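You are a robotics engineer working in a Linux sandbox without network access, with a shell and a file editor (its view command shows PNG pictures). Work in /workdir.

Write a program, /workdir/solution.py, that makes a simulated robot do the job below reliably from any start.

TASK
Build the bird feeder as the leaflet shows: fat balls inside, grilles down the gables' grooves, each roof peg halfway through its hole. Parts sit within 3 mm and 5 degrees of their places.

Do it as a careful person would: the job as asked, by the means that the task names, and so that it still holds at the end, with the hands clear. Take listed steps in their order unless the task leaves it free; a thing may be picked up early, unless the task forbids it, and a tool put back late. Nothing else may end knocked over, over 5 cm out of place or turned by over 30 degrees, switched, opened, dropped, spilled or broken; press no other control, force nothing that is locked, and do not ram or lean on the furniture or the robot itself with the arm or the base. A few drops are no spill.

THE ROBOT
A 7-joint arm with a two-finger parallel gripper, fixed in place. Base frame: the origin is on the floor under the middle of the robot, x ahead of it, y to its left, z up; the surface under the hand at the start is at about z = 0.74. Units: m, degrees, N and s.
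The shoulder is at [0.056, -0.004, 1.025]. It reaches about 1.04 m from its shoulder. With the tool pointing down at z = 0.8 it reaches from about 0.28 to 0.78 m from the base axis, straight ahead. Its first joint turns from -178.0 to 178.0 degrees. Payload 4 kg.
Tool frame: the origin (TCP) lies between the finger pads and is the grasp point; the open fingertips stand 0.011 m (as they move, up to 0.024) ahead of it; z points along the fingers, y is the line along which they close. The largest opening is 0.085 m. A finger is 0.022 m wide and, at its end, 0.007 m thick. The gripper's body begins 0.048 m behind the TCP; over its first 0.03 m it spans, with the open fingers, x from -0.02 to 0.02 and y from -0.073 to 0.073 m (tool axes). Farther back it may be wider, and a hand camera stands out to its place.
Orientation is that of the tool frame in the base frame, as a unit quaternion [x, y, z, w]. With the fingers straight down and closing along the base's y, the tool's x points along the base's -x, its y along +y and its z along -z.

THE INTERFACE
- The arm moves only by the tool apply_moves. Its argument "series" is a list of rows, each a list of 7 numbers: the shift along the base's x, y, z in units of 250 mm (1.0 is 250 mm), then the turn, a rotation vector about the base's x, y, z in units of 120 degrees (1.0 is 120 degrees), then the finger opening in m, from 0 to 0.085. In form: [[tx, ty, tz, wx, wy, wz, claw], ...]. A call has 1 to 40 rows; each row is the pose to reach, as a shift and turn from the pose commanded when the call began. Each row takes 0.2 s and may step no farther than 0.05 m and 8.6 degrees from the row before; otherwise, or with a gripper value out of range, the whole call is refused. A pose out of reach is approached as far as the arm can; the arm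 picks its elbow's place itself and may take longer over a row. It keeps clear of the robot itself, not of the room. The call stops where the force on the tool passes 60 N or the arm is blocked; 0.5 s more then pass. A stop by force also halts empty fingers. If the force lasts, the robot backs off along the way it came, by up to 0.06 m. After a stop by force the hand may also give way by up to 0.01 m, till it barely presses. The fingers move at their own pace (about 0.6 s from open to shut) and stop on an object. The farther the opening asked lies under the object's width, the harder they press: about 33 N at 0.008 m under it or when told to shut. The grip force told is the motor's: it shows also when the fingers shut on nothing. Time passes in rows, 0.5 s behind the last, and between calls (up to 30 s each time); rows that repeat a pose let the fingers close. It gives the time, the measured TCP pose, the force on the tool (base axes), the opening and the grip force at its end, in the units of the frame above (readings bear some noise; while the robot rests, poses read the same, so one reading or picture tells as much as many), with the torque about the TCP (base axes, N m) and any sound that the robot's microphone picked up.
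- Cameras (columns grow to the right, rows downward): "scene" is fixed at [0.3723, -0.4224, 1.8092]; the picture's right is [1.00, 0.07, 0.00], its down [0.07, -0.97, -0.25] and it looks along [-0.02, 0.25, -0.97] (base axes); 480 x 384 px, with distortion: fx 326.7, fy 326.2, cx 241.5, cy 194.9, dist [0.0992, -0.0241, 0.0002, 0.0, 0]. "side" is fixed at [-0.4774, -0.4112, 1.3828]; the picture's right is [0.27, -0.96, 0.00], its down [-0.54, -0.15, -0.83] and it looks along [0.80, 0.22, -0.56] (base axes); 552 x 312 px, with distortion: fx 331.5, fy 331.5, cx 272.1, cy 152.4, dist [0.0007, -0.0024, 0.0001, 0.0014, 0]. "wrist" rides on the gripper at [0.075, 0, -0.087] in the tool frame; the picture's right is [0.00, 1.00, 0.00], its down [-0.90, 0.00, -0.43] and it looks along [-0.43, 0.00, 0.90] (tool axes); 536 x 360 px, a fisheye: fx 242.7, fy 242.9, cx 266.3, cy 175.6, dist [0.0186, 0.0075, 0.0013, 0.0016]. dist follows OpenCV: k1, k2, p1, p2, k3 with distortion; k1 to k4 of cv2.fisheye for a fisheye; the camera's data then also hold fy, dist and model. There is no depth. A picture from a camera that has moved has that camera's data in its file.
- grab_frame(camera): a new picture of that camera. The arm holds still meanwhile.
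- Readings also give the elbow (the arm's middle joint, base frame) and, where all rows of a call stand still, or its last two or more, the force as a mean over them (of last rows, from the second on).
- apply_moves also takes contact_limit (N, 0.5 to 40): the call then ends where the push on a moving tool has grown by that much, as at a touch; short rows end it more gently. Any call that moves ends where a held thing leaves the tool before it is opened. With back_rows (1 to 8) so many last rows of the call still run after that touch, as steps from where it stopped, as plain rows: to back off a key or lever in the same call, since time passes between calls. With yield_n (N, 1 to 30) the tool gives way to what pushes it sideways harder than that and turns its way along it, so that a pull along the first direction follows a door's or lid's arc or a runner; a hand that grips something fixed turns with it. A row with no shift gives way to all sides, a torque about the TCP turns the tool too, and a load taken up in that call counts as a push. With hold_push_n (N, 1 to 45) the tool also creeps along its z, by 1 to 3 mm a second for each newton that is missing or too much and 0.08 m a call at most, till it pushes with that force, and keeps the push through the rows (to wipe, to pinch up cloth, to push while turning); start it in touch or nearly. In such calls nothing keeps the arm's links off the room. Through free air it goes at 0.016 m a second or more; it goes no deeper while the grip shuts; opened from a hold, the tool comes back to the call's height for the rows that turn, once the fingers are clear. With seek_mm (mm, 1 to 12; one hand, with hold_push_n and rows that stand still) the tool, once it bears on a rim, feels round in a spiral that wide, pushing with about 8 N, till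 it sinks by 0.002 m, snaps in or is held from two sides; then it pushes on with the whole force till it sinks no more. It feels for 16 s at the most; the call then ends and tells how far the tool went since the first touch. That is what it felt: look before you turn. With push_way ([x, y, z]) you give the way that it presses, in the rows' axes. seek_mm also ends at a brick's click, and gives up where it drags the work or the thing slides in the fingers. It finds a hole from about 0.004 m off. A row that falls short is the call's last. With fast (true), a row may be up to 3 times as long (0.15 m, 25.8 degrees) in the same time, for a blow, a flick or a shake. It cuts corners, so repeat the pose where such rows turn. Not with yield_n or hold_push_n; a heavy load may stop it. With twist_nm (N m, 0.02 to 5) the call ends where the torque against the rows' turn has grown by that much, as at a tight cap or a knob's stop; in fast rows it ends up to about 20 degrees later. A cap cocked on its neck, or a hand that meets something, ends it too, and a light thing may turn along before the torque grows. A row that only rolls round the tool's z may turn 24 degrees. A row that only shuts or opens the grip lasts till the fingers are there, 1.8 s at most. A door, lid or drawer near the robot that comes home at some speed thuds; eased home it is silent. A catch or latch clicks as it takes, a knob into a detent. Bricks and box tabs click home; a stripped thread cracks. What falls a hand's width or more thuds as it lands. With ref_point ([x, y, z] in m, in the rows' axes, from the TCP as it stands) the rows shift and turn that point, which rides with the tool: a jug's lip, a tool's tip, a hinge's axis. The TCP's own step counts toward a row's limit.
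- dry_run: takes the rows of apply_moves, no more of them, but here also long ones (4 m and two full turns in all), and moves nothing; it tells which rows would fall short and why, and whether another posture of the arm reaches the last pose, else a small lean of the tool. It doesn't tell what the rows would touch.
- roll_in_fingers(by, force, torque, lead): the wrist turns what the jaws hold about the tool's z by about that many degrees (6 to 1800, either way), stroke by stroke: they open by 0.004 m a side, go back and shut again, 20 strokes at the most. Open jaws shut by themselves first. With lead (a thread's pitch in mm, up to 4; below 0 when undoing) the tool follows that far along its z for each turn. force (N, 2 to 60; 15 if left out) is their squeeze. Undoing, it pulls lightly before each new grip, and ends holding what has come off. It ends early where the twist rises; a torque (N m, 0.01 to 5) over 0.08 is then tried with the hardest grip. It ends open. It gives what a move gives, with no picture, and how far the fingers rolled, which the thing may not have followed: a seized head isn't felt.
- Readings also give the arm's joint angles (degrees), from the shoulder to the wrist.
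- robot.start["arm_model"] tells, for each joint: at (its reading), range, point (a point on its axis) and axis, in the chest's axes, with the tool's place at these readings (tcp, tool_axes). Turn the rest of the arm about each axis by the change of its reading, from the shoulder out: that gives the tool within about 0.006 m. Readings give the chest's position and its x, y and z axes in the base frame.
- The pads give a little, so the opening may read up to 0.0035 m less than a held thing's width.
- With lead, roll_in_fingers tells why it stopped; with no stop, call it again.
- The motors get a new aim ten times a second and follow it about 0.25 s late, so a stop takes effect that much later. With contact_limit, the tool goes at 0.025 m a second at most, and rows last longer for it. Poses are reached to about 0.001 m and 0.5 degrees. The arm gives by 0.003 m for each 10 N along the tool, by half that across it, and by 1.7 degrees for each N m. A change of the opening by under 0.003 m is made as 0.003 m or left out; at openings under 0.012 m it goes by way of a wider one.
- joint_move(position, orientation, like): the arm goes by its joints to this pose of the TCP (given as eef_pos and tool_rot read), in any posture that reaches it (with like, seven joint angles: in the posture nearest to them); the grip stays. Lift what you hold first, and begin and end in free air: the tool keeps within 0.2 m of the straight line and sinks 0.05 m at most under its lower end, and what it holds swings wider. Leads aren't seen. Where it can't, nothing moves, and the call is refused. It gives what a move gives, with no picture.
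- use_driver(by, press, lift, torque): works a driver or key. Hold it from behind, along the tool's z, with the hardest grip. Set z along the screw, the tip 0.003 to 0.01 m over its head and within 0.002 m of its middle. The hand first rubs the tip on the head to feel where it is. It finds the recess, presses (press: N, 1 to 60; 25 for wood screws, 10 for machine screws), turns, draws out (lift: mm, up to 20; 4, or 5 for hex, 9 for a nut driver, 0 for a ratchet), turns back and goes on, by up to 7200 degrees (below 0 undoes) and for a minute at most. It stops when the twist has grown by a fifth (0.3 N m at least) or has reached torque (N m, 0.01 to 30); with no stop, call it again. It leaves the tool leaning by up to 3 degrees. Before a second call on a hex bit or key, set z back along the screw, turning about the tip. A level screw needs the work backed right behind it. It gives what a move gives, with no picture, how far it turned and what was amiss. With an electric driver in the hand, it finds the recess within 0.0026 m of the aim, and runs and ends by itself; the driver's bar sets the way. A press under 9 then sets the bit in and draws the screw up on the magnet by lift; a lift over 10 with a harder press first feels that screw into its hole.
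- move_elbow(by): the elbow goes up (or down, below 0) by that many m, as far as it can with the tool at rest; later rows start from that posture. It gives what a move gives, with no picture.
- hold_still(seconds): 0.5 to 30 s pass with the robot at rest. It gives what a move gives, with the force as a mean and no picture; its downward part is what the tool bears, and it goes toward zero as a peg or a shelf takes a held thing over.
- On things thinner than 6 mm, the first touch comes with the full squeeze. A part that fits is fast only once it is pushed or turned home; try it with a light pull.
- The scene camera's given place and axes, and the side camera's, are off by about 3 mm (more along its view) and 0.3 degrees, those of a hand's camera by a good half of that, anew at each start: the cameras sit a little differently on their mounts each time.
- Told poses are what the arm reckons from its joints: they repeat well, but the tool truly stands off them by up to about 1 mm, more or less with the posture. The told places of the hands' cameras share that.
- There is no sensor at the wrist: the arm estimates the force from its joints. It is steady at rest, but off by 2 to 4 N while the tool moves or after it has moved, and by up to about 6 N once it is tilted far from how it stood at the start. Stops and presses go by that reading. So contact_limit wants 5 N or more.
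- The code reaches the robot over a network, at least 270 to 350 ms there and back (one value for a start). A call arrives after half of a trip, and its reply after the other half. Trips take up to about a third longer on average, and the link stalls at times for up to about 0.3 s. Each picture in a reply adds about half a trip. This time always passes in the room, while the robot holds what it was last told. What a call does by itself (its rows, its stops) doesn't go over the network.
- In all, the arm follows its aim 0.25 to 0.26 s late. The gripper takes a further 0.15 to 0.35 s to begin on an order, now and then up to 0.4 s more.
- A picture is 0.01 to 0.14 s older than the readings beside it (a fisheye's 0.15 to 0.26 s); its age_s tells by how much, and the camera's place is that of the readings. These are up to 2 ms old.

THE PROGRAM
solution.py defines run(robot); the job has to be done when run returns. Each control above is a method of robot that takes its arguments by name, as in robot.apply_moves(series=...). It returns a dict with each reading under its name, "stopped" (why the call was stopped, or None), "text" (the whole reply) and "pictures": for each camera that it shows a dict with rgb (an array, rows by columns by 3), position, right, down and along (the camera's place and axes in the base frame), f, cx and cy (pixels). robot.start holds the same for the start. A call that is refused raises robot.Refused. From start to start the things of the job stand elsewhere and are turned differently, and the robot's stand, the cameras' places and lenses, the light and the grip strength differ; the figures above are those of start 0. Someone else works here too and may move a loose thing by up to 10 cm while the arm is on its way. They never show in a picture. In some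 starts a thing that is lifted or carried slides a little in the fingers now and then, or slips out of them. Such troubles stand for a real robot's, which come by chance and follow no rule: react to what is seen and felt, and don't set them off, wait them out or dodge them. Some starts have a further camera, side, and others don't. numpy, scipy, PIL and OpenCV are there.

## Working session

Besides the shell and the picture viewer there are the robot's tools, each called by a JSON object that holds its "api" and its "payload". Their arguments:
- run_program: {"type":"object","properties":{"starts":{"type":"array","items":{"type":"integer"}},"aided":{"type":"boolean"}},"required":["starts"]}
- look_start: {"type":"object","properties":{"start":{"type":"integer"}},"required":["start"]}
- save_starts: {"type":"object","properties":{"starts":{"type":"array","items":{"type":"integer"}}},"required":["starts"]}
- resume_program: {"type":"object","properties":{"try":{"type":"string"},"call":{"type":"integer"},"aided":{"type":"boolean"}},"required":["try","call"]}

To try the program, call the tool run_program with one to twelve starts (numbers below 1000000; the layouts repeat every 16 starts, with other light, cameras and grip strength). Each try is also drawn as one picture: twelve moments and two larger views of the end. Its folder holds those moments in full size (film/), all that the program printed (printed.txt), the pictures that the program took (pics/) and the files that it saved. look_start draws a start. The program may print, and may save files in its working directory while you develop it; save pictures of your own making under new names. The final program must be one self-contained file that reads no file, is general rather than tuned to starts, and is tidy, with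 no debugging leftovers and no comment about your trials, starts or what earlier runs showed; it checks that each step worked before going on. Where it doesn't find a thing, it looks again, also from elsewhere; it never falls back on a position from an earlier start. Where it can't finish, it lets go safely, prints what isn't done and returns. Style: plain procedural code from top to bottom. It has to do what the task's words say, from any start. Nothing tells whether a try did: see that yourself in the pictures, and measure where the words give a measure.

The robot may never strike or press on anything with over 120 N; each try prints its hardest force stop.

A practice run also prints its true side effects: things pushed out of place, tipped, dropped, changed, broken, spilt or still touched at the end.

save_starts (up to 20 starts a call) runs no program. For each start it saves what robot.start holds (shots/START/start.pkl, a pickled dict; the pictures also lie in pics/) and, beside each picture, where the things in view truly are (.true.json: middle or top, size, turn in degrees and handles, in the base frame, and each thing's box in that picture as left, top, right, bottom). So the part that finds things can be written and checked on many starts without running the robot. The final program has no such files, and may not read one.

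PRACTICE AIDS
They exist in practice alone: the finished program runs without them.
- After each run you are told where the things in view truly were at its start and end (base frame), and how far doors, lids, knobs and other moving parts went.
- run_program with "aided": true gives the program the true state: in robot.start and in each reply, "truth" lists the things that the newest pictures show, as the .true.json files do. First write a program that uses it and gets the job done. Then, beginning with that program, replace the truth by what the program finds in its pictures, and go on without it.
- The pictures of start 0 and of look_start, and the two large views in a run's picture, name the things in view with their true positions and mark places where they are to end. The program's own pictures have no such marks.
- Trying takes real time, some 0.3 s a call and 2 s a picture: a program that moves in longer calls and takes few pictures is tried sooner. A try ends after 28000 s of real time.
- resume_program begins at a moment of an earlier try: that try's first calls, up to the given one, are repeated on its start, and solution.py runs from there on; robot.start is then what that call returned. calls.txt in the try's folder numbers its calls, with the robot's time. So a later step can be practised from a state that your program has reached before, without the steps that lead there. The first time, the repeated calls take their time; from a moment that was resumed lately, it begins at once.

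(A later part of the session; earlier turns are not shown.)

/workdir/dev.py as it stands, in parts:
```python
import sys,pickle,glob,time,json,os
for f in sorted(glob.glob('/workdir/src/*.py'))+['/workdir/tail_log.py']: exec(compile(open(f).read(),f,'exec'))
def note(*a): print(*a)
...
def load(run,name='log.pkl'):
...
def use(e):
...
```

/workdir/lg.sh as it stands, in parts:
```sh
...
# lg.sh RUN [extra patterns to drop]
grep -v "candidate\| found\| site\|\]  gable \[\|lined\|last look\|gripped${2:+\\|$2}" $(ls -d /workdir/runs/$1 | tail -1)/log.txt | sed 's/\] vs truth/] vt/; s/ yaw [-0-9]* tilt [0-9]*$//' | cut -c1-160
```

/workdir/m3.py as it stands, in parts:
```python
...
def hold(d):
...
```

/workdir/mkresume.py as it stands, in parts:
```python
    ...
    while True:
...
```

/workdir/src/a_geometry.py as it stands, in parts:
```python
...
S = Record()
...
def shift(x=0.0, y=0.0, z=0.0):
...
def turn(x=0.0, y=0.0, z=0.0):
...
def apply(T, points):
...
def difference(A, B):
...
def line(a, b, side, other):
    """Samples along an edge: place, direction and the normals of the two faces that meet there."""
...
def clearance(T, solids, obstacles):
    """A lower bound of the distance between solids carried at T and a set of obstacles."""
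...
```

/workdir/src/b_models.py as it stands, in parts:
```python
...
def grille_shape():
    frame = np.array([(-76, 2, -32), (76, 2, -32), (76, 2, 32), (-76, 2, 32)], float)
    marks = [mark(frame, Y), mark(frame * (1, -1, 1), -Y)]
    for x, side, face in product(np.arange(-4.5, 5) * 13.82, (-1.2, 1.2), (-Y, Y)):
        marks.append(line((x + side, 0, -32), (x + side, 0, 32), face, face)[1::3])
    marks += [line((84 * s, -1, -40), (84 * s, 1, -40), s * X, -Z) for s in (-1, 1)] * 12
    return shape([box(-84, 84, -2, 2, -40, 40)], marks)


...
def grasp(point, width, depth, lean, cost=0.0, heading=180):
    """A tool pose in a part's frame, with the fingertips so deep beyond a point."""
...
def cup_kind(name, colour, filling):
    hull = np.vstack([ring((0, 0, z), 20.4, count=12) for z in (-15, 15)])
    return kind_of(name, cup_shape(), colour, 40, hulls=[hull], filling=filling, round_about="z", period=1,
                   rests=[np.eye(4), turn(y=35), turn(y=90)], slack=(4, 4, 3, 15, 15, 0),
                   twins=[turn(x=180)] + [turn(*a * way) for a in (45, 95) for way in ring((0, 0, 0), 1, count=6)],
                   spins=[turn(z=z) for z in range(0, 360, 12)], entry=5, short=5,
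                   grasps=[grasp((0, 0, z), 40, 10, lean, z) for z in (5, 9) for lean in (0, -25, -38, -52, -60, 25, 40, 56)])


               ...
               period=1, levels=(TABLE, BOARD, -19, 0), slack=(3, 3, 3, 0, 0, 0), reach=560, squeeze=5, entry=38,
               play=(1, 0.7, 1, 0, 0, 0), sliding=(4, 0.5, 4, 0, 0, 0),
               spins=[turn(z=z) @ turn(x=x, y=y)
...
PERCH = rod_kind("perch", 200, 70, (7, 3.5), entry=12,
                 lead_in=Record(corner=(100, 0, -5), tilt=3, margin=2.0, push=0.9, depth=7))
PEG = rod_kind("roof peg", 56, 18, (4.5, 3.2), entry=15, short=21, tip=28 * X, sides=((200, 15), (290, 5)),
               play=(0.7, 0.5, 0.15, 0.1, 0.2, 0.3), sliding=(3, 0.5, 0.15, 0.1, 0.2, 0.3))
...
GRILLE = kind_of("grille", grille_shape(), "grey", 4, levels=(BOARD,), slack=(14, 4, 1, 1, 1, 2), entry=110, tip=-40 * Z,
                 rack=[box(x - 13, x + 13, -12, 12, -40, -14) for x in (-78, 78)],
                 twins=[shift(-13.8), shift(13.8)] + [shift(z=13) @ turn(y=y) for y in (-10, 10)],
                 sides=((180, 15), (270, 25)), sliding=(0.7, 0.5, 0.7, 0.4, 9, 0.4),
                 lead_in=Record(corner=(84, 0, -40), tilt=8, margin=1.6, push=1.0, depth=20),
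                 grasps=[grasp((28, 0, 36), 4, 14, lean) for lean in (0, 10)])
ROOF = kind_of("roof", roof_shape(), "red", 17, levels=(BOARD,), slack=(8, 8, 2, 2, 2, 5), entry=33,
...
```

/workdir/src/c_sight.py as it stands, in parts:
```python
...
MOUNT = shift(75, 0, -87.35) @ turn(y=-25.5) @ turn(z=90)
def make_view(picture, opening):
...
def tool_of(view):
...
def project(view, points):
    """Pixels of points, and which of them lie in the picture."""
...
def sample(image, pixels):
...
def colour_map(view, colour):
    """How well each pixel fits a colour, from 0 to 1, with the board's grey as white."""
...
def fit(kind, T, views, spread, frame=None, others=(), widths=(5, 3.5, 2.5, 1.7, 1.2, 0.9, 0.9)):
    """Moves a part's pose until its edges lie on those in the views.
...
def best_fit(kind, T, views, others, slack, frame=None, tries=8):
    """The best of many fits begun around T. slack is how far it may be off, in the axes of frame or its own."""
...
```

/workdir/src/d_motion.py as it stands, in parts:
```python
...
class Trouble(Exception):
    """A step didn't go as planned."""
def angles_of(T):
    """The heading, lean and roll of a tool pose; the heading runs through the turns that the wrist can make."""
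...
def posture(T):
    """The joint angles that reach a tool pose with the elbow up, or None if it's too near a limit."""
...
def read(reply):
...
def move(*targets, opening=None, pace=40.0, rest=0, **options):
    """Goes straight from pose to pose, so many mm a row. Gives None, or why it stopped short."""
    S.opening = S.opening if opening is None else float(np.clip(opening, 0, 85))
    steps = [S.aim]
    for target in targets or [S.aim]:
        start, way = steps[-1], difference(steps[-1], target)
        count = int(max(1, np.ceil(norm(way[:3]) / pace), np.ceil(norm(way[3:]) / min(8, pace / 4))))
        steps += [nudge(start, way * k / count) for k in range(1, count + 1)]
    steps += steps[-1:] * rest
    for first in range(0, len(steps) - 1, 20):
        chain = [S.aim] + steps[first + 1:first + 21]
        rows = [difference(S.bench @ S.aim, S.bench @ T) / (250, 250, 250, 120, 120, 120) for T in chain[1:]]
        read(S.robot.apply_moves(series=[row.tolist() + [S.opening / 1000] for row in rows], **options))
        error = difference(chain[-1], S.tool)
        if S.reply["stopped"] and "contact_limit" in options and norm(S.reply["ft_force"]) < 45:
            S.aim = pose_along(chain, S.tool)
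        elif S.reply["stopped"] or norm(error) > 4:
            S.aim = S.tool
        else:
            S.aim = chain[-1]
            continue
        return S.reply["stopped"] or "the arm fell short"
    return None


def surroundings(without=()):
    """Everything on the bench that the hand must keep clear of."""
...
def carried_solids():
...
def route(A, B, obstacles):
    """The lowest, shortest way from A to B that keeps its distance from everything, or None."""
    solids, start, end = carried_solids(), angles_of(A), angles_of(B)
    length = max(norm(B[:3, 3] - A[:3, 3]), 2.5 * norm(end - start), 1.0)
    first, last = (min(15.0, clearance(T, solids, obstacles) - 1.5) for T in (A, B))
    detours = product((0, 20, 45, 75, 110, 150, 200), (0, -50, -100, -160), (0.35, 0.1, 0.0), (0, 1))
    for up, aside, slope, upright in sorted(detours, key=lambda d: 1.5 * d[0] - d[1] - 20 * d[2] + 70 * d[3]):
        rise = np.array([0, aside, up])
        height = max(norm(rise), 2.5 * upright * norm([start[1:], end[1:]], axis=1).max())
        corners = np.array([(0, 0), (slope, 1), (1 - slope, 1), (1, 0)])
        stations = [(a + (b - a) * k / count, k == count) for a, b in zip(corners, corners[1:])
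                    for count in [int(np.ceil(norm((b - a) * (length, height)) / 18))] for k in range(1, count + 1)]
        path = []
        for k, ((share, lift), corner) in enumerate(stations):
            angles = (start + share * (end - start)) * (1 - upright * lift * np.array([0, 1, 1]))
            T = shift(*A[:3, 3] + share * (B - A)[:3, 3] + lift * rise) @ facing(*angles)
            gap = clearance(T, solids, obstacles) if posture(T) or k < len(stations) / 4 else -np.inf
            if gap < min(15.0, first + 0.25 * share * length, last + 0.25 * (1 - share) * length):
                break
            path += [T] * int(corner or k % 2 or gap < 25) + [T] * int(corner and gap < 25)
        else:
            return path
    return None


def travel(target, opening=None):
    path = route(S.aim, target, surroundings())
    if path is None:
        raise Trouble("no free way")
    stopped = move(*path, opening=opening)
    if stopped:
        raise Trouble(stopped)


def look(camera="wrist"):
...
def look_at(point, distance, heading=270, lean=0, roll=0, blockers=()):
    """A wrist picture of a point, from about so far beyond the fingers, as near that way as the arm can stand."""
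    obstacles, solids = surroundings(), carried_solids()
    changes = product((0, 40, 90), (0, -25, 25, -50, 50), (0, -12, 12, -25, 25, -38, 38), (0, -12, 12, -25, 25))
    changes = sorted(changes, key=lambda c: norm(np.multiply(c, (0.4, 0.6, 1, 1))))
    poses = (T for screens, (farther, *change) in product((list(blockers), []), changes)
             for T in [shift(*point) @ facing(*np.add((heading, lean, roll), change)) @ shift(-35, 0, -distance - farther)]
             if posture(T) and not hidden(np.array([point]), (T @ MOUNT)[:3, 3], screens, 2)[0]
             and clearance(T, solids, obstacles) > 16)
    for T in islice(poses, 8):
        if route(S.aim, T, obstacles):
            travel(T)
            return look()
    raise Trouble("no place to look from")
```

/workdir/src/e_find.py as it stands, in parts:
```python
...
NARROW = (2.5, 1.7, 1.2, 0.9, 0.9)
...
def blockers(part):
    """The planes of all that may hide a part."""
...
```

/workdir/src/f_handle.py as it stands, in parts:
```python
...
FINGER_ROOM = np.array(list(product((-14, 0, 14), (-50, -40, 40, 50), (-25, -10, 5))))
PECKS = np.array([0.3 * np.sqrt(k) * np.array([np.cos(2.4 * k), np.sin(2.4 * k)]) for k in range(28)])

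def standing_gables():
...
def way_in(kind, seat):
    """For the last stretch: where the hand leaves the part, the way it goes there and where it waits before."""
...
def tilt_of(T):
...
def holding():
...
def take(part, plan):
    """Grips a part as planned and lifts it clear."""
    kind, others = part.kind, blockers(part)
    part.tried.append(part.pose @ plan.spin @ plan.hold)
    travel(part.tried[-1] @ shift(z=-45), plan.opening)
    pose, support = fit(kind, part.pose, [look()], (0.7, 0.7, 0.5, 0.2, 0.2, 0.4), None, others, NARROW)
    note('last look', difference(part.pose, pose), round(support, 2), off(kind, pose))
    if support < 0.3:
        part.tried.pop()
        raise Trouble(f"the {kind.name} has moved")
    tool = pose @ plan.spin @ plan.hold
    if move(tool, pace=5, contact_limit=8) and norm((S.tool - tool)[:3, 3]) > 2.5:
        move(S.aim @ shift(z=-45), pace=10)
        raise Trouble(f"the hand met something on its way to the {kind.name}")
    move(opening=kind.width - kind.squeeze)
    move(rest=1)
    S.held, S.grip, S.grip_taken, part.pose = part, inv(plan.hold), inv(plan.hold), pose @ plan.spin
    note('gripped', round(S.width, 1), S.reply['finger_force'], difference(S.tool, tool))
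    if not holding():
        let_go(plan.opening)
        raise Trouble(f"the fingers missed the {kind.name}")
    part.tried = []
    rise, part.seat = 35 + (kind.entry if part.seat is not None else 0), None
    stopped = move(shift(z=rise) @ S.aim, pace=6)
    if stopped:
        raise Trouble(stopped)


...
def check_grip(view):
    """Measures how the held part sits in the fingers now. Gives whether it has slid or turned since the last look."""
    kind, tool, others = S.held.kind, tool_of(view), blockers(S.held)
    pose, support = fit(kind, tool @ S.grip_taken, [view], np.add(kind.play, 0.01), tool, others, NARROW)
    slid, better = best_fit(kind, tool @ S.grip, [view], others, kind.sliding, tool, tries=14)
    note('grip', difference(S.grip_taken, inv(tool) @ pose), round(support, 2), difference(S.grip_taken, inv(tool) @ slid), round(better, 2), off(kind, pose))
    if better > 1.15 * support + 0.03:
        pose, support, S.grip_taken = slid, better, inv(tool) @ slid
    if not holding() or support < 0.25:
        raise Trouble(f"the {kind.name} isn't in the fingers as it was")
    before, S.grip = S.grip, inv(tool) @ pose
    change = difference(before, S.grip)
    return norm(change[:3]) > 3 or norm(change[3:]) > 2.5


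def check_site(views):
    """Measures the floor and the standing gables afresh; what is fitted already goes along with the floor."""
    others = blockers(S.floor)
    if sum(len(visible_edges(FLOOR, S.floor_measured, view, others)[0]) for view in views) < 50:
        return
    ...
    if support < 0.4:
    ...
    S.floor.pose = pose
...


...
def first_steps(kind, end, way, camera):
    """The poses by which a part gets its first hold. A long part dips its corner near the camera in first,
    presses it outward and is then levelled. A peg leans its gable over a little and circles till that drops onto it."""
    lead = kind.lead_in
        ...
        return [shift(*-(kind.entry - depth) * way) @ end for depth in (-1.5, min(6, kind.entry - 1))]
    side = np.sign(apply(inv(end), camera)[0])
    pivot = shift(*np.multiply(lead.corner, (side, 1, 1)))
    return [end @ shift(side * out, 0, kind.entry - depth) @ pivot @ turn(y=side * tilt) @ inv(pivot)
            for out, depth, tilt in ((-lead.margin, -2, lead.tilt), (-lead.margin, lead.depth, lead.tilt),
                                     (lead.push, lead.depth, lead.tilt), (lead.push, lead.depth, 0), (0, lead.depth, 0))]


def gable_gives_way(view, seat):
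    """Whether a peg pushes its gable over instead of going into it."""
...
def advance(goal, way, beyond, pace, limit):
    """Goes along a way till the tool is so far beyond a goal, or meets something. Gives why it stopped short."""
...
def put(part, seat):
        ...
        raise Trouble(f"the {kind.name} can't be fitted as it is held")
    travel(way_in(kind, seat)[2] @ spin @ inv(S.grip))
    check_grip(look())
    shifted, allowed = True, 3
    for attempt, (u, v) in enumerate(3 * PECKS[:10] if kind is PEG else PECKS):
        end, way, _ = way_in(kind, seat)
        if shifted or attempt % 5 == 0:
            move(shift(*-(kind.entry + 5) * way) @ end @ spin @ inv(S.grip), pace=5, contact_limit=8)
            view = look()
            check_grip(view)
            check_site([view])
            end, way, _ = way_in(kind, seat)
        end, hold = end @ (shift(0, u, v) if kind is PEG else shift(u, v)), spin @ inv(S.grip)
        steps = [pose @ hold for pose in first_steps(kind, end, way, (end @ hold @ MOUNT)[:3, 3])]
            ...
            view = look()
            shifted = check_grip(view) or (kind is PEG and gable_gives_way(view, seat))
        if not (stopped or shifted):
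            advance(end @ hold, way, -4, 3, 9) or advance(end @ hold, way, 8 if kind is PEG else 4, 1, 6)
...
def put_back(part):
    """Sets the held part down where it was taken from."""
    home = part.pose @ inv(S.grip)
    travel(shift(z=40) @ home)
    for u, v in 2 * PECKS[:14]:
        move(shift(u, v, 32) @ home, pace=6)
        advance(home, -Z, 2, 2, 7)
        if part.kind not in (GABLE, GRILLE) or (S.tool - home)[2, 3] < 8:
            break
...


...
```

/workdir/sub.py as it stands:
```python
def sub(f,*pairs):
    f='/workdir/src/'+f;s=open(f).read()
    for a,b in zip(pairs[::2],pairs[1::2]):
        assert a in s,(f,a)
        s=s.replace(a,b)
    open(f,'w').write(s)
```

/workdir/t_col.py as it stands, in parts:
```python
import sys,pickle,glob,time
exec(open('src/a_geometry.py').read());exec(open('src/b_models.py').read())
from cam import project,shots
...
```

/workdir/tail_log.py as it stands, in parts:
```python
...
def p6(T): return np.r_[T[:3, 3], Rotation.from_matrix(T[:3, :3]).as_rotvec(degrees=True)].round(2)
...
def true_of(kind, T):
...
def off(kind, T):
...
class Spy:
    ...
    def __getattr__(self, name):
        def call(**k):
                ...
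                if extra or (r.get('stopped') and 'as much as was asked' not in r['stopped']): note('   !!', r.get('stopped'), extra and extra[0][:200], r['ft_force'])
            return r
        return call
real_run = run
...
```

View /workdir/v/o.png

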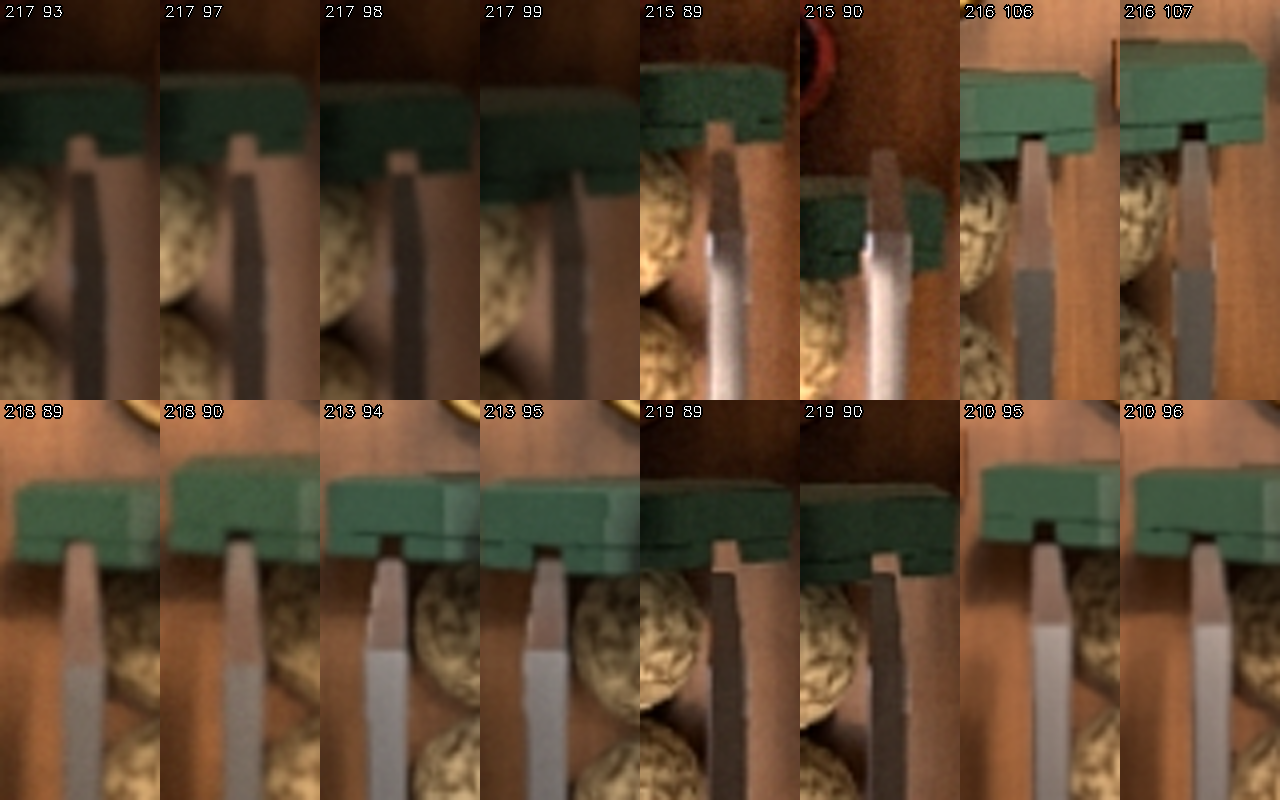

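```bash
cd /workdir; cat > t_grille2.py <<'E'
exec(open('dev.py').read())
def note(*a): pass
D=pickle.load(open('grille_set.pkl','rb')); G0=inv(GRILLE.grasps[0].tool); sets=[]
for e in D:
    if e['run'].startswith('016_start223') : continue
    use(e); P,t=true_of(GRILLE,S.tool@S.grip); rel=apply(inv(S.tool),P[:3,3])
    base=S.tool@G0; now=np.degrees(np.arcsin(base[2,0])); best=None
    for s in (-1,1):
        for sg in (-1,1):
            th=sg*(s*t-now); G=shift(z=8)@turn(y=th)@shift(z=-8)@G0
            if abs(np.degrees(np.arcsin((S.tool@G)[2,0]))-s*t)<0.5 and (best is None or norm(G[:3,3]-rel)<best[0]): best=(norm(G[:3,3]-rel),th,G)
    if best is None or abs(best[1])>16 or best[0]>6 : continue
    G=best[2].copy(); G[:3,3]=rel
    p=dict(e['pic']);p['rgb']=cv2.imdecode(p['rgb'],1);e['view']=make_view(p,e['width']); e['G']=G; e['th']=best[1]; sets.append(e)
TIP=np.array([84,0,-40.])
def tipx(G):
    t=apply(G,TIP)-MOUNT[:3,3]; return t[0]/t[2]*160
if __name__=='__main__':
  GRILLE.twins=[]
  for e in sets:
    use(e); v=e['view']; tool=tool_of(v); ot=blockers(S.held)
    pose,sup=fit(GRILLE,tool@G0,[v],np.add(GRILLE.play,0.01),tool,ot,NARROW)
    slid,better=best_fit(GRILLE,tool@G0,[v],ot,GRILLE.sliding,tool,tries=14)
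    ch=slid if better>1.15*sup+.03 else pose
    err=tipx(inv(tool)@ch)-tipx(e['G']); e['err']=err
    if abs(err)>1.5 or abs(e['th'])>2.5: print(e['run'][:3],e['run'][-3:],e['call'],'th %.0f z %.0f'%(e['th'],S.tool[2,3]),'sup %.2f %.2f'%(sup,better),'err %.1f'%err,'BAD' if abs(err)>1.8 else '')
  print(len(sets),np.percentile([abs(e['err']) for e in sets],[50,75,90]))
E
python t_grille2.py
```

```text
016 209 376 th -10 z 211 sup 0.51 0.52 err 9.0 BAD
016 209 378 th -9 z 191 sup 0.47 0.50 err 7.6 BAD
016 209 386 th -10 z 174 sup 0.62 0.63 err 8.1 BAD
016 214 337 th 0 z 177 sup 0.69 0.67 err -2.1 BAD
017 208 359 th -0 z 220 sup 0.43 0.60 err -18.3 BAD
017 208 361 th -0 z 201 sup 0.42 0.70 err -14.1 BAD
017 208 369 th 0 z 176 sup 0.36 0.69 err -11.6 BAD
017 208 383 th 15 z 177 sup 0.47 0.64 err 8.0 BAD
017 208 386 th 15 z 180 sup 0.50 0.64 err -2.5 BAD
017 208 399 th 15 z 181 sup 0.49 0.62 err 11.2 BAD
017 208 841 th 0 z 220 sup 0.41 0.64 err -16.8 BAD
017 208 843 th -0 z 201 sup 0.40 0.69 err -15.4 BAD
017 208 848 th 0 z 176 sup 0.33 0.69 err -7.8 BAD
017 211 326 th 0 z 221 sup 0.46 0.62 err -14.4 BAD
017 211 343 th 5 z 177 sup 0.74 0.75 err -1.6 
017 211 346 th 4 z 201 sup 0.49 0.63 err -34.1 BAD
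017 211 353 th 3 z 176 sup 0.51 0.60 err -4.0 BAD
017 212 314 th -0 z 220 sup 0.45 0.62 err -13.4 BAD
017 212 324 th 0 z 153 sup 0.54 0.66 err -4.6 BAD
017 212 367 th 0 z 179 sup 0.48 0.75 err -13.4 BAD
017 212 393 th -0 z 151 sup 0.46 0.66 err -6.6 BAD
017 212 399 th 0 z 154 sup 0.55 0.69 err -6.4 BAD
017 212 403 th 0 z 178 sup 0.49 0.74 err -13.5 BAD
017 212 434 th -0 z 153 sup 0.56 0.68 err -6.0 BAD
017 212 438 th 0 z 179 sup 0.46 0.72 err -13.8 BAD
017 212 474 th -0 z 178 sup 0.50 0.68 err -13.2 BAD
017 212 486 th 0 z 153 sup 0.56 0.69 err -6.3 BAD
017 212 508 th -0 z 176 sup 0.54 0.71 err -12.8 BAD
017 213 410 th 2 z 177 sup 0.61 0.65 err -4.4 BAD
017 213 440 th -0 z 177 sup 0.60 0.69 err -2.1 BAD
017 214 356 th -2 z 201 sup 0.74 0.79 err 2.3 BAD
017 215 316 th -0 z 221 sup 0.38 0.57 err -21.6 BAD
017 215 318 th -0 z 201 sup 0.39 0.72 err -14.2 BAD
017 215 353 th 3 z 200 sup 0.42 0.66 err -20.0 BAD
017 215 383 th 4 z 199 sup 0.50 0.67 err -29.1 BAD
017 215 414 th 4 z 201 sup 0.51 0.64 err -34.0 BAD
017 215 448 th 5 z 199 sup 0.53 0.64 err -1.3 
017 215 475 th 6 z 178 sup 0.51 0.63 err -37.2 BAD
017 215 588 th -0 z 220 sup 0.54 0.67 err -15.0 BAD
017 215 590 th -0 z 201 sup 0.39 0.73 err -14.2 BAD
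017 215 620 th 2 z 202 sup 0.36 0.64 err -26.4 BAD
017 215 652 th 2 z 202 sup 0.38 0.65 err -45.3 BAD
017 215 678 th 4 z 202 sup 0.39 0.61 err -51.8 BAD
017 215 702 th 8 z 201 sup 0.43 0.59 err -1.5 
017 215 736 th 8 z 201 sup 0.34 0.63 err -33.8 BAD
017 216 445 th 4 z 220 sup 0.65 0.66 err 0.5 
017 216 447 th 4 z 201 sup 0.68 0.68 err 0.5 
017 216 455 th 4 z 176 sup 0.63 0.67 err -2.2 BAD
017 217 352 th -0 z 200 sup 0.26 0.34 err -18.7 BAD
017 217 455 th -14 z 151 sup 0.27 0.31 err 18.2 BAD
017 217 465 th -10 z 152 sup 0.22 0.36 err 2.4 BAD
017 217 469 th -10 z 176 sup 0.13 0.23 err 37.2 BAD
017 217 505 th -10 z 154 sup 0.26 0.36 err -5.2 BAD
017 217 533 th -10 z 154 sup 0.27 0.38 err -0.1 
017 218 333 th 4 z 221 sup 0.66 0.67 err -0.6 
017 218 335 th 4 z 202 sup 0.76 0.76 err -0.9 
017 218 342 th 3 z 177 sup 0.68 0.67 err -1.6 
017 219 366 th 0 z 200 sup 0.76 0.76 err -1.8 
017 223 400 th 0 z 175 sup 0.73 0.75 err -1.9 BAD
136 [ 0.89  6.88 17.52]
```

```bash
cd /workdir; f(){ grep -v "candidate\|\]  gable\| site\|loose" | sed 's/\] vs truth/] vt/' | cut -c1-150; }; echo 216; sed -n '/===== gable \[-88/,$p' runs/017_start216/log.txt | f | grep -v lined | head -22; echo 208; sed -n '/===== peanut/,$p' runs/017_start208/log.txt | f | grep -v lined| head -20; echo 219;  sed -n '/===== roof \[/,$p' runs/017_start219/log.txt | f | head -7; sed -n '390,398p' runs/017_start219/calls.txt
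```

```text
216
[27/13] ===== gable [-88. 0. 0.] call 27 real 328 cpu 55 clock 60.6
[32/15] located gable [-228.2 59.91 -6.12 -0.  0.01 179.76] 0.57 0.52 vs truth [1.8 -0.8 0.4] yaw -0 tilt 0
[32/15] grooves -35.63
[32/15] plan 20.4 [179.76 24.  0.01] 40
[35/16] last look [0.06 0.36 -0.11 -0.11 -0.01 -0.04] 0.68 vs truth [1.8 -0.5 0.3] yaw 180 tilt 0
[38/16] gripped 24.0 31.7 [0.05 0.35 0.35 -0.19 0.06 0.09]
[41/17] grip [-0.59 0.06 -0.16 -0.03 0.06 0.05] 0.77 [-0.54 0.15 -0.15 -0.09 0.16 0.14] 0.77 vs truth [1.7 -0.8 0.1] yaw 180 tilt 0
[43/18] grip [-0.71 0.09 -0.19 -0.05 -0.04 0.05] 0.78 [-0.7 0.13 -0.17 -0.13 0. 0.02] 0.78 vs truth [1.3 -0.3 -0.2] yaw 180 tilt 0
[48/18] put 0 17.47 [0.01 0.13 17.47] [0.01 0.02 -0.26] [-1.0, -3.1, -0.3] True False
[51/18] put 1 17.27 [0.02 -0.15 17.27] [0.01 0.02 -0.26] [-2.5, -1.6, -1.6] True False
[57/18] put 2 17.57 [0.76 0.06 17.57] [0.01 0.02 -0.26] [-1.3, -1.0, -0.1] True False
[64/18] put 3 17.47 [-0.37 -0.64 17.47] [0.01 0.02 -0.26] [-1.7, -2.3, 0.0] True False
[69/18] put 4 17.37 [0.39 0.16 17.37] [0.01 0.02 -0.26] [-0.7, -0.6, -1.1] True False
[72/19] grip [-0.57 0.23 -0.35 -0.11 -0. 0.07] 0.77 [-0.57 0.29 -0.38 -0.19 -0. 0.06] 0.77 vs truth [1.7 -0.6 -0.4] yaw 180 tilt 0
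[78/19] put 5 17.54 [0.33 -0.3 17.53] [-0.05 -0.01 -0.3] [-2.9, -2.3, -0.4] True False
[85/19] put 6 17.54 [0.03 -0.03 17.54] [-0.05 -0.01 -0.3] [-0.9, -1.5, -1.2] True False
[92/19] put 7 17.54 [0.34 0.54 17.54] [-0.05 -0.01 -0.3] [-0.8, -2.1, -0.7] True False
[95/19] put 8 17.54 [0.03 -0.17 17.54] [-0.05 -0.01 -0.3] [-0.4, -2.4, 1.2] True False
[103/20] grip [-0.18 0.19 -0.48 -0.09 0.24 0.11] 0.76 [-0.14 0.38 -0.58 -0.28 0.29 0.22] 0.76 vs truth [1.5 -0.9 0.5] yaw 180 tilt 0
[105/20] put 9 0.64 [-0.31 -0.51 0.64] [-0.15 0.04 -0.28] [-1.4, -3.2, 0.8] False False
[113/22] located gable [-86.72 -0.58 0.23 -0.02 -0.06 -0.16] 0.63 0.5 vs truth [1.7 -0.7 0.7] yaw 180 tilt 0
[113/22] grooves 36.97
208
[269/77] ===== peanut cup [132. 0. 5.] call 269 real 788 cpu 73 clock 531.7
[273/79] located peanut cup [-228.13 -225.54 -8.57 -0.  0.  -0.11] 0.73 0.77 vs truth [0.3 -0.1 0.4] yaw -136 tilt 0
[273/79] plan 30.7 [300. 25. -0.] 56
[275/80] last look [-0.06 -0.6 -0.28 -0.03 -0.03 0.01] 0.61 vs truth [0.3 -0.7 0.1] yaw -136 tilt 0
[278/80] gripped 39.5 18.7 [-0.32 0.31 -1.23 0.03 -0.21 -0.04]
[282/81] grip [-1.04 -0.19 2.97 -0.07 -0.91 0.06] 0.75 [-1.6 -0.15 3.75 -0.55 -1.15 0.45] 0.72 vs truth [-2.1 -0.4 -1.5] yaw -16 tilt 0
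[284/82] grip [-0.91 -0.17 2.82 -0.08 -0.74 0.06] 0.71 [-1.5 -0.15 3.69 -0.61 -0.95 0.25] 0.7 vs truth [-2.3 -0.3 -0.9] yaw -16 tilt 1
[290/83] grip [1.15 -0.26 0.38 -0. 0.37 0.] 0.74 [0.41 -0.03 1.41 -0.18 0.07 0.41] 0.71 vs truth [0.3 0.9 -0.1] yaw -16 tilt 1
[290/83] put 0 3.17 [-0.27 -0.36 3.17] [0.25 0.09 0.07] [0.6, 1.0, 3.4] False True
[293/84] grip [-0.84 -0.16 2.72 -0.04 -0.63 0.03] 0.7 [-1.46 -0.1 3.6 -0.58 -0.89 -0.04] 0.68 vs truth [-2.1 -0.7 -0.9] yaw -16 tilt 1
[296/85] grip [1.13 -0.22 0.42 -0.04 0.42 0.04] 0.74 [0.43 -0.02 1.36 -0.12 0.11 0.35] 0.71 vs truth [0.9 0.8 0.3] yaw -16 tilt 0
[296/85] put 1 3.51 [-0.23 0.07 3.54] [0.01 0.29 0.01] [0.4, 2.3, 5.2] False True
[299/86] grip [-0.9 -0.1 2.78 -0.04 -0.71 0.02] 0.71 [-1.66 -0.04 3.82 -0.49 -0.98 0.65] 0.69 vs truth [-2.5 -0.7 -0.6] yaw -16 tilt 1
[304/87] grip [1.09 -0.39 0.41 -0.02 0.34 0.01] 0.72 [0.32 -0.01 1.54 -0.02 0.1 0.28] 0.71 vs truth [0.2 0.6 0.1] yaw -16 tilt 0
[304/87] put 2 3.1 [-0.14 -0.06 3.12] [0.08 0.24 0.] [0.3, 1.2, 5.2] False True
[307/88] grip [-0.92 -0.15 2.82 -0.05 -0.75 0.04] 0.71 [-1.53 -0.09 3.68 -0.46 -0.96 0.76] 0.69 vs truth [-2.3 -0.9 -0.7] yaw -16 tilt 1
[314/89] grip [-0.27 -0.21 2.1 -0.07 -0.24 0.05] 0.71 [-0.77 -0.18 2.79 -0.38 -0.48 0.04] 0.71 vs truth [-1.5 -0.6 -0.8] yaw -16 tilt 1
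[315/89] put 3 3.53 [-0.8 0.11 3.54] [-0.24 -0.05 0.06] [0.9, 0.3, 2.2] False False
[323/90] grip [0.65 -0.1 0.97 -0.12 2.27 0.08] 0.75 [0.75 -0.03 0.91 -0.32 2.51 -0.07] 0.72 vs truth [-0.2 0.5 -0.3] yaw -16 tilt 2
[323/90] put 4 3.38 [-0.35 0.13 3.41] [-0.01 0.32 0.1] [1.4, 0.8, 1.9] False True
219
[384/101] ===== roof [0. 0. 118.] call 384 real 998 cpu 82 clock 739.5
[388/103] located roof [274.77 -6.49 13.05 0.  0. 90.14] 0.73 0.73 vs truth [-0.1 0.1 -0.9] yaw -0 tilt 0
[388/103] plan 1.8 [270.14 -0. -0.] 33
[390/104] last look [0.23 -0.6 -0.01 0.07 0.06 0.] 0.68 vs truth [0.1 -0.5 -1.] yaw -0 tilt 0
[393/104] gripped 17.9 39.2 [-0.35 0.81 -0.3 -0.16 -0.17 0.16]
[396/104] TROUBLE the arm fell short
[408/106] located roof [275.36 -3.46 12.93 0.01 0. 89.91] 0.72 0.73 vs truth [0.5 0.2 -1.1] yaw -0 tilt 0
390 753.3 s grab_frame
391 756.3 s apply_moves
392 757.6 s apply_moves
393 758.8 s apply_moves
394 760.8 s apply_moves
395 765.8 s apply_moves
396 768.7 s apply_moves
397 769.7 s apply_moves
398 774.6 s apply_moves
```

```bash
cd /workdir; python - <<'E'
from sub import sub
sub('d_motion.py','''            gap = clearance(T, solids, obstacles) if posture(T) or k < len(stations) / 4 else -np.inf
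            if gap < min(15.0, first + 0.25 * share * length, last + 0.25 * (1 - share) * length):
                break
''','''            gap = clearance(T, solids, obstacles) if posture(T) or k < len(stations) / 4 else -np.inf
            if gap < min(15.0, min(first + share * length / 4, last + (1 - share) * length / 4) - lift * aside / 4):
                break
''','''def travel(target, opening=None):
    path = route(S.aim, target, surroundings())
    if path is None:
        raise Trouble("no free way")
    stopped = move(*path, opening=opening)
''','''def risen(T, obstacles):
    """A pose itself or, if it reaches in among other things, the nearest free one straight above it."""
    solids = carried_solids()
    if clearance(T, solids, obstacles) > 0.5:
        return T
    return next((P for up in range(10, 140, 10) for P in [shift(z=up) @ T] if clearance(P, solids, obstacles) > 12), T)


def travel(target, opening=None):
    obstacles = surroundings()
    A, B = risen(S.aim, obstacles), risen(target, obstacles)
    path = route(A, B, obstacles)
    if path is None:
        raise Trouble("no free way")
    stopped = move(*[A, A] * (A is not S.aim), *path, *[B, target] * (B is not target), opening=opening)
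''','''        elif S.reply["stopped"] or norm(error) > 4:
''','''        elif S.reply["stopped"] or norm(error) > 4:
            note('   short', error, p6(chain[-1])[:3], angles_of(chain[-1]), S.reply['joint angles'], S.reply['text'][:150])
''','''             and clearance(T, solids, obstacles) > 16)
    for T in islice(poses, 8):
        if route(S.aim, T, obstacles):''','''             and clearance(T, solids, obstacles) > 16)
    for T in islice(poses, 8):
        if route(risen(S.aim, obstacles), T, obstacles):''')
sub('b_models.py','''                 sides=((180, 15), (270, 25)), sliding=(0.7, 0.5, 0.7, 0.4, 9, 0.4),
                 lead_in=Record(corner=(84, 0, -40), tilt=8, margin=1.6, push=1.0, depth=20),
                 grasps=[grasp((28, 0, 36), 4, 14, lean) for lean in (0, 10)])''',
'''                 sides=((180, 15), (270, 25)), play=(0, 0.7, 0, 0.25, 0, 0.3), sliding=None,
                 lead_in=Record(corner=(-84, 0, -40), tilt=8, margin=7.5, push=1.5, depth=20, wiggle=1.6),
                 grasps=[grasp((28, 0, 36), 4, 22, lean) for lean in (0, 10)])''',
'''margin=2.0, push=0.9, depth=7))''','''margin=2.0, push=0.9, depth=7, wiggle=0))''',
'''entry=5, short=5,
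''','''entry=5, short=5, play=(0.1, 0.3, 0.1, 0.1, 0.1, 0.1),
''','''play=(1, 0.7, 1, 0, 0, 0), sliding''','''play=(0.2, 0.5, 0.2, 0, 0, 0), sliding''',
'''    marks += [line((84 * s, -1, -40), (84 * s, 1, -40), s * X, -Z) for s in (-1, 1)] * 12
''','')
sub('f_handle.py','''    S.held, S.grip, S.grip_taken, part.pose = part, inv(plan.hold), inv(plan.hold), pose @ plan.spin
''','''    S.held, S.tool_taken, part.pose = part, S.aim, pose @ plan.spin
    S.grip = S.grip_taken = shift(*(inv(S.tool) @ tool)[:3, 3] * (1, 0, 1)) @ inv(plan.hold)
''','''    slid, better = best_fit(kind, tool @ S.grip, [view], others, kind.sliding, tool, tries=14)
''','''    slid, better = best_fit(kind, tool @ S.grip, [view], others, kind.sliding, tool, 14) if kind.sliding else (pose, 0)
''','''    if not holding() or support < 0.25:
''','''    if not holding() or (kind.sliding and support < 0.25):
''','''def check_site(views):
''','''def swung(angle):
    """The grip of a grille that has swung by so much between the finger pads."""
    return shift(z=11) @ turn(y=angle) @ shift(z=-11) @ S.grip_taken


def swing_seen(view):
    """How far the grille has swung, told by where a gable's green begins beyond its lower corner."""
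    angles = np.arange(-8, 12, 0.25)
    corners = np.array([apply(tool_of(view) @ swung(angle), (84, 0, -40)) for angle in angles])
    green = sample(colour_map(view, "green"), project(view, corners)[0][None])[0]
    note('   swing', angles[np.argmax(np.r_[green[:-1] > 0.5, True])], ''.join(str(int(9 * g)) for g in green[::2]))
    return angles[np.argmax(np.r_[green[:-1] > 0.5, True])]


def measure_swing(level):
    """The camera sees a held grille only edge on, so its corner is shown against the top of a gable."""
    gable = max(standing_gables(), key=lambda gable: (inv(level) @ gable.pose)[0, 3])
    hover = shift(*apply(gable.pose, (-4, 0, 175)) - apply(level, (84, 0, -40))) @ level
    for _ in range(4):
        travel(hover @ inv(S.grip))
        angle = swing_seen(look())
        S.grip = S.grip_taken = swung(angle)
        note('   swung', difference(inv(GRILLE.grasps[0].tool), S.grip), off(GRILLE, S.tool @ S.grip))
        if not holding() or tilt_of(level @ inv(S.grip)) > 22:
            break
        if abs(angle) < 3.5:
            return
    raise Trouble("the grille isn't in the fingers as it was")


def check_site(views):
''','''    """The poses by which a part gets its first hold. A long part dips its corner near the camera in first,
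    presses it outward and is then levelled. A peg leans its gable over a little and circles till that drops onto it."""''',
'''    """The poses by which a part gets its first hold. A long part dips one corner in, wiggles it outward into its
    place and is then levelled. A peg leans its gable over a little and circles till that drops onto it."""''',
'''    side = np.sign(apply(inv(end), camera)[0])
    pivot = shift(*np.multiply(lead.corner, (side, 1, 1)))
    return [end @ shift(side * out, 0, kind.entry - depth) @ pivot @ turn(y=side * tilt) @ inv(pivot)
            for out, depth, tilt in ((-lead.margin, -2, lead.tilt), (-lead.margin, lead.depth, lead.tilt),
                                     (lead.push, lead.depth, lead.tilt), (lead.push, lead.depth, 0), (0, lead.depth, 0))]
''','''    pivot = shift(*np.multiply(lead.corner, (np.sign(apply(inv(end), camera)[0]), 1, 1)))
    side = np.sign(pivot[0, 3])
    wiggles = [(out, lead.wiggle * (-1) ** k) for k, out in enumerate(np.linspace(-3.5, -1, 5)) if lead.wiggle]
    places = [(-lead.margin, 0, -2, lead.tilt)]
    places += [(out, across, lead.depth, lead.tilt) for out, across in [(-lead.margin, 0)] + wiggles + [(lead.push, 0)]]
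    places += [(lead.push, 0, lead.depth, 0), (0, 0, lead.depth, 0)]
    return [end @ shift(side * out, across, kind.entry - depth) @ pivot @ turn(y=side * tilt) @ inv(pivot)
            for out, across, depth, tilt in places]
''','''    travel(way_in(kind, seat)[2] @ spin @ inv(S.grip))
    check_grip(look())
    shifted, allowed = True, 3
    for attempt, (u, v) in enumerate(3 * PECKS[:10] if kind is PEG else PECKS):
        end, way, _ = way_in(kind, seat)
        if shifted or attempt % 5 == 0:
''','''    shifted, allowed = True, 3
    for attempt, (u, v) in enumerate({"roof peg": 3 * PECKS[:10], "grille": PECKS[:7]}.get(kind.name, PECKS)):
        end, way, wait = way_in(kind, seat)
        if kind is GRILLE:
            measure_swing(end @ spin)
        if attempt == 0 or kind is GRILLE:
            travel(wait @ spin @ inv(S.grip))
            check_grip(look())
        if shifted or attempt % 5 == 0 or kind is GRILLE:
''','''            shifted = check_grip(view) or (kind is PEG and gable_gives_way(view, seat))
''','''            shifted = swing_seen(view) > 3 if kind is GRILLE else check_grip(view)
            shifted = shifted or (kind is PEG and gable_gives_way(view, seat))
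''','''    home = part.pose @ inv(S.grip)
    travel(shift(z=40) @ home)
    for u, v in 2 * PECKS[:14]:
        move(shift(u, v, 32) @ home, pace=6)
        advance(home, -Z, 2, 2, 7)
''','''    home = S.tool_taken if part.kind is GRILLE else part.pose @ inv(S.grip)
    above = risen(shift(z=34) @ home, surroundings())
    travel(above)
    for u, v in 2 * PECKS[:14]:
        move(shift(u, v) @ above, pace=6)
        advance(home, -Z, 2, 2, 7)
''','''PECKS = np.array([0.3 * np.sqrt(k) * np.array([np.cos(2.4 * k), np.sin(2.4 * k)]) for k in range(28)])''',
'''PECKS = np.array([0.35 * np.sqrt(k) * np.array([np.cos(2.4 * k), np.sin(2.4 * k)]) for k in range(18)])''')
s=open('tail_log.py').read()
s=s.replace("""            return r
        return call""","""                elif r.get('stopped'): note('   stop', r['stopped'][:22], 'of', len(k['series']), 'limit', k.get('contact_limit'), r['ft_force'], r['ft_torque'])
            return r
        return call""")
open('tail_log.py','w').write(s)
E
python mkresume.py 017_start211 11; python build.py log resume
```

```text
runs/017_start211 call 396
1475 lines
```

{"api": "resume_program", "payload": {"try": "017_start211", "call": 396, "aided": true}}

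```text
start 211: the program ran to its end; ended at 1252 s after 204 calls; force stops 0; side effects: none; picture: runs/018_start211/film.png
truly, at the start (base frame, m): green gable middle [0.757, -0.014, 0.832], turned -135.0 degrees; wire grille middle [0.671, 0.035, 0.792], turned -135.0 degrees; short roof peg middle [0.348, -0.14, 0.767], turned -135.0 degrees; long perch middle [0.463, -0.025, 0.767], turned -135.0 degrees; sunflower seed cup middle [0.613, 0.118, 0.767], turned 169.0 degrees; green gable middle [0.707, -0.064, 0.832], turned 45.0 degrees; wire grille middle [0.632, 0.073, 0.792], turned -135.0 degrees; short roof peg middle [0.316, -0.108, 0.767], turned -135.0 degrees; long perch middle [0.431, 0.007, 0.767], turned -135.0 degrees; peanut cup middle [0.422, 0.072, 0.762], turned -63.0 degrees; fat ball middle [0.258, -0.173, 0.781], turned -135.0 degrees; fat ball middle [0.201, -0.23, 0.781], turned -135.0 degrees; fat ball middle [0.081, -0.355, 0.764], turned -54.0 degrees; red feeder roof middle [0.3, -0.371, 0.78], turned -45.0 degrees; feeder floor middle [0.502, -0.184, 0.776], turned -135.0 degrees; joinery board middle [0.463, -0.145, 0.759], turned -135.0 degrees
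truly, at the end (base frame, m): green gable middle [0.44, -0.247, 0.838], turned -135.0 degrees; wire grille middle [0.524, -0.206, 0.816], turned -135.0 degrees; short roof peg middle [0.348, -0.14, 0.767], turned -135.0 degrees; long perch middle [0.549, -0.23, 0.793], turned -135.0 degrees; sunflower seed cup middle [0.595, -0.091, 0.781], turned 87.0 degrees; green gable middle [0.565, -0.121, 0.838], turned 45.0 degrees; wire grille middle [0.392, -0.122, 0.767], turned 47.0 degrees; short roof peg middle [0.316, -0.108, 0.767], turned -135.0 degrees; long perch middle [0.455, -0.138, 0.793], turned -135.0 degrees; peanut cup middle [0.408, -0.279, 0.781], turned -133.0 degrees; fat ball middle [0.502, -0.184, 0.797], turned -75.0 degrees; fat ball middle [0.539, -0.147, 0.797], turned -1.0 degrees; fat ball middle [0.465, -0.221, 0.797], turned -168.0 degrees; red feeder roof middle [0.3, -0.371, 0.78], turned -45.0 degrees; joinery board middle [0.463, -0.145, 0.759], turned -135.0 degrees; feeder floor middle [0.502, -0.184, 0.776], turned -135.0 degrees
Stopped: the grille has moved. Not done: grille, roof, roof peg, roof peg
```

```bash
cd /workdir; f(){ grep -v "candidate\|\]  gable\| site\|loose" | sed 's/\] vs truth/] vt/' | cut -c1-190; }; grep FITTED runs/018_start211/log.txt | cut -c1-100; sed -n '/===== grille \[ *0. -31/,$p' runs/018_start211/log.txt | f | head -50
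```

```text
[402/2] FITTED gable 1.2 4.2 TRUE [-91.3 -1.3 0.5] yaw -180 tilt 4 floor [2. -1.2 0.]
[407/4] FITTED gable 1.2 3.9 TRUE [95.4 -1.2 0.5] yaw 0 tilt 4 floor [2. -1.2 0.]
[411/6] FITTED fat ball 0.4 0.0 TRUE [2. -1.2 21.] yaw 60 tilt 3 floor [2. -1.2 0.]
[415/8] FITTED fat ball 0.1 0.0 TRUE [-50.3 -1.3 21.] yaw 134 tilt 17 floor [2. -1.2 0.]
[419/10] FITTED fat ball 0.9 0.0 TRUE [54.4 -1.2 21.] yaw -33 tilt 103 floor [2. -1.2 0.]
[423/12] FITTED perch 1.5 0.1 TRUE [1.3 64.5 17.] yaw 0 tilt 0 floor [2. -1.2 0.]
[427/14] FITTED perch 0.6 0.1 TRUE [2.8 -67. 17.] yaw 0 tilt 0 floor [2. -1.2 0.]
[432/16] FITTED sunflower seed cup 0.4 0.0 TRUE [-130.9 -1.4 5.] yaw -138 tilt 0 floor [2. -1.2 0.]
[437/18] FITTED peanut cup 1.3 0.0 TRUE [135. -1.1 5.] yaw 2 tilt 0 floor [2. -1.2 0.]
[441/20] FITTED grille 1.4 0.1 TRUE [2. 29.9 40.] yaw 0 tilt 0 floor [2. -1.2 0.]
[445/22] FITTED grille 12.8 1.1 TRUE [4.2 -31.7 45.] yaw 179 tilt 0 floor [2. -1.2 0.]
[441/20] ===== grille [0. -31. 40.] call 441 real 692 cpu 9 clock 897.6
[445/22] located grille [-8.97 -30.37 44.13 1.09 -0.3 -0.49] 0.6 0.48 vs truth [-13.2 1.3 -0.9] yaw -180 tilt 0
[445/22] FITTED grille 12.8 1.1 TRUE [4.2 -31.7 45.] yaw 179 tilt 0 floor [2. -1.2 0.]
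[445/22] plan 4.0 [359.51 0.3 1.09] 20
[447/23] last look [-0.07 -0.37 0.14 -0.14 -0.01 -0.24] 0.75 vs truth [-13.2 0.9 -0.7] yaw -180 tilt 0
[450/23] gripped 3.6 30.3 [0.7 0.26 -0.23 0.03 0.19 -0.09]
[455/24]  swing -6.5 0004799999999999999999999999988642100000
[455/24]  swung [-3.64 0. -3.18 0. -6.5 0.] vt [10.1 0.4 4.2] yaw 0 tilt 1
[457/25]  swing -5.25 0000037999999999999999986100000000000000
[457/25]  swung [-5.72 0. -6.18 -0. -11.75 0.] vt [7.1 0. 7.7] yaw 0 tilt 7
[459/26]  swing 0.25 0000000000000000267510000000000000000000
[459/26]  swung [-5.63 0. -6.03 -0. -11.5 -0.] vt [6.8 0.7 8.1] yaw 0 tilt 12
[461/27] grip [0. -0.16 -0. -0.02 -0. -0.08] 0.47 [0. -0.16 -0. -0.02 -0. -0.08] 0 vs truth [7.2 0. 7.7] yaw 0 tilt 12
[463/28] grip [-0. -0.1 -0. 0.06 -0. -0.03] 0.52 [-0. -0.1 -0. 0.06 -0. -0.03] 0 vs truth [7.4 0.1 8.1] yaw 0 tilt 12
[464/28]  lined [6.57 -0.11 123.71] [0.09 0.03 0.11]
[468/29]  swing 0.0 0000000000000000689999999999999999991000
[469/29]  stop stopped in row 20: the of 20 limit 9 [0.1, -3.3, -0.8] [0.16, 0.31, -0.22]
[469/29] put 0 31.62 [4.67 -0.46 31.54] [0.09 -0.17 -0.13] [0.1, -3.3, -0.8] False False
[473/30]  swing 11.75 0000000000000000000000000000000000000000
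[473/30]  swung [-0.58 0. 0.37 -0. 0.25 -0.] vt [14.3 -0.8 1.3] yaw -0 tilt 12
[475/31]  swing -8.0 7899999999999999999999998876543322100000
[475/31]  swung [-4.16 0. -3.88 -0. -7.75 0.] vt [9.5 0.1 4.2] yaw 0 tilt 0
[477/32]  swing -3.75 0000000026888999998620000000000000000000
[477/32]  swung [-5.63 0. -6.03 -0. -11.5 0.] vt [7.4 -0.2 7.2] yaw -0 tilt 8
[479/33]  swing 11.75 0000000000000000000000000000000000000000
[479/33]  swung [-0.58 0. 0.37 -0. 0.25 0.] vt [13.4 -0.3 2.] yaw -0 tilt 12
[479/33] TROUBLE the grille isn't in the fingers as it was
[486/33]  short [3.26 -0.26 2.56 -0.15 -0.76 -0.18] [-37.25 -31. 79.64] [359.27 0.31 0.94] [-48.3, 45.5, -53.5, 97.1, 43.1, 60.0, 23.9] clock: 998.1
eef_pos: [0.5063, -0.1373, 0.8582]
tool_rot: [0.927, 0.375, -0.006, 0.01]
ft_force: [1.9, -0.6, 4.3]
ft_torque: [-0.15, 0.38, -0.15]
widt
[493/35] located grille [34.96 -28.87 42.07 6.03 2.45 -178.68] 0.35 0.33 vs truth [19.5 2.8 -42.9] yaw 3 tilt 42
[493/35] TROUBLE the grille isn't where it was
[500/38] found grille [145.82 -94.36 14.49 1.77 7.05 166.56] vt [130.3 -62.7 -70.5] yaw -11 tilt 42
[504/40] located grille [147.03 -92.24 28.37 -14.58 8.03 162.88] 0.29 0.32 vs truth [130.8 -59.9 -56.6] yaw -14 tilt 42
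[504/40] TROUBLE the grille isn't where it was
[526/50] found grille [-168.77 2.38 17.54 -4.58 -4.26 90.08] vt [-170.8 -27.5 -22.5] yaw 90 tilt 0
[531/52] located grille [-168.01 -13.41 15.06 -0.01 -0.02 88.92] 0.24 0.29 vs truth [-170. -43.3 -24.9] yaw 89 tilt 0
[531/52] TROUBLE the grille isn't where it was
[538/55] found grille [148.57 -94.15 15.04 1.4 2.84 165.82] vt [132.4 -61.8 -70.] yaw -12 tilt 42
[542/57] located grille [119.45 -81.26 29.26 14.75 3.23 170.72] 0.43 0.13 vs truth [83.4 41.6 38.3] yaw -11 tilt 72
[542/57] TROUBLE the grille isn't where it was
[564/67] found grille [76.92 -89.69 16.04 4.78 0.36 1.93] vt [40.8 33.2 25.] yaw 180 tilt 72
[568/69] located grille [98.41 -85.56 22.17 2.9 -0.53 2.35] 0.48 0.37 vs truth [62.3 37.3 31.2] yaw -180 tilt 72
[568/69] plan 6.6 [182.35 -0.59 -2.88] 20
[570/70] last look [-0.13 -0.82 -0.03 0.08 0. 0.11] 0.18 vs truth [62.2 36.5 31.1] yaw -180 tilt 72
[570/70] TROUBLE the grille has moved
[575/72] located grille [115.31 -83.23 21.1 3.38 -0.41 0.39] 0.46 0.49 vs truth [79.2 39.6 30.1] yaw 178 tilt 72
```

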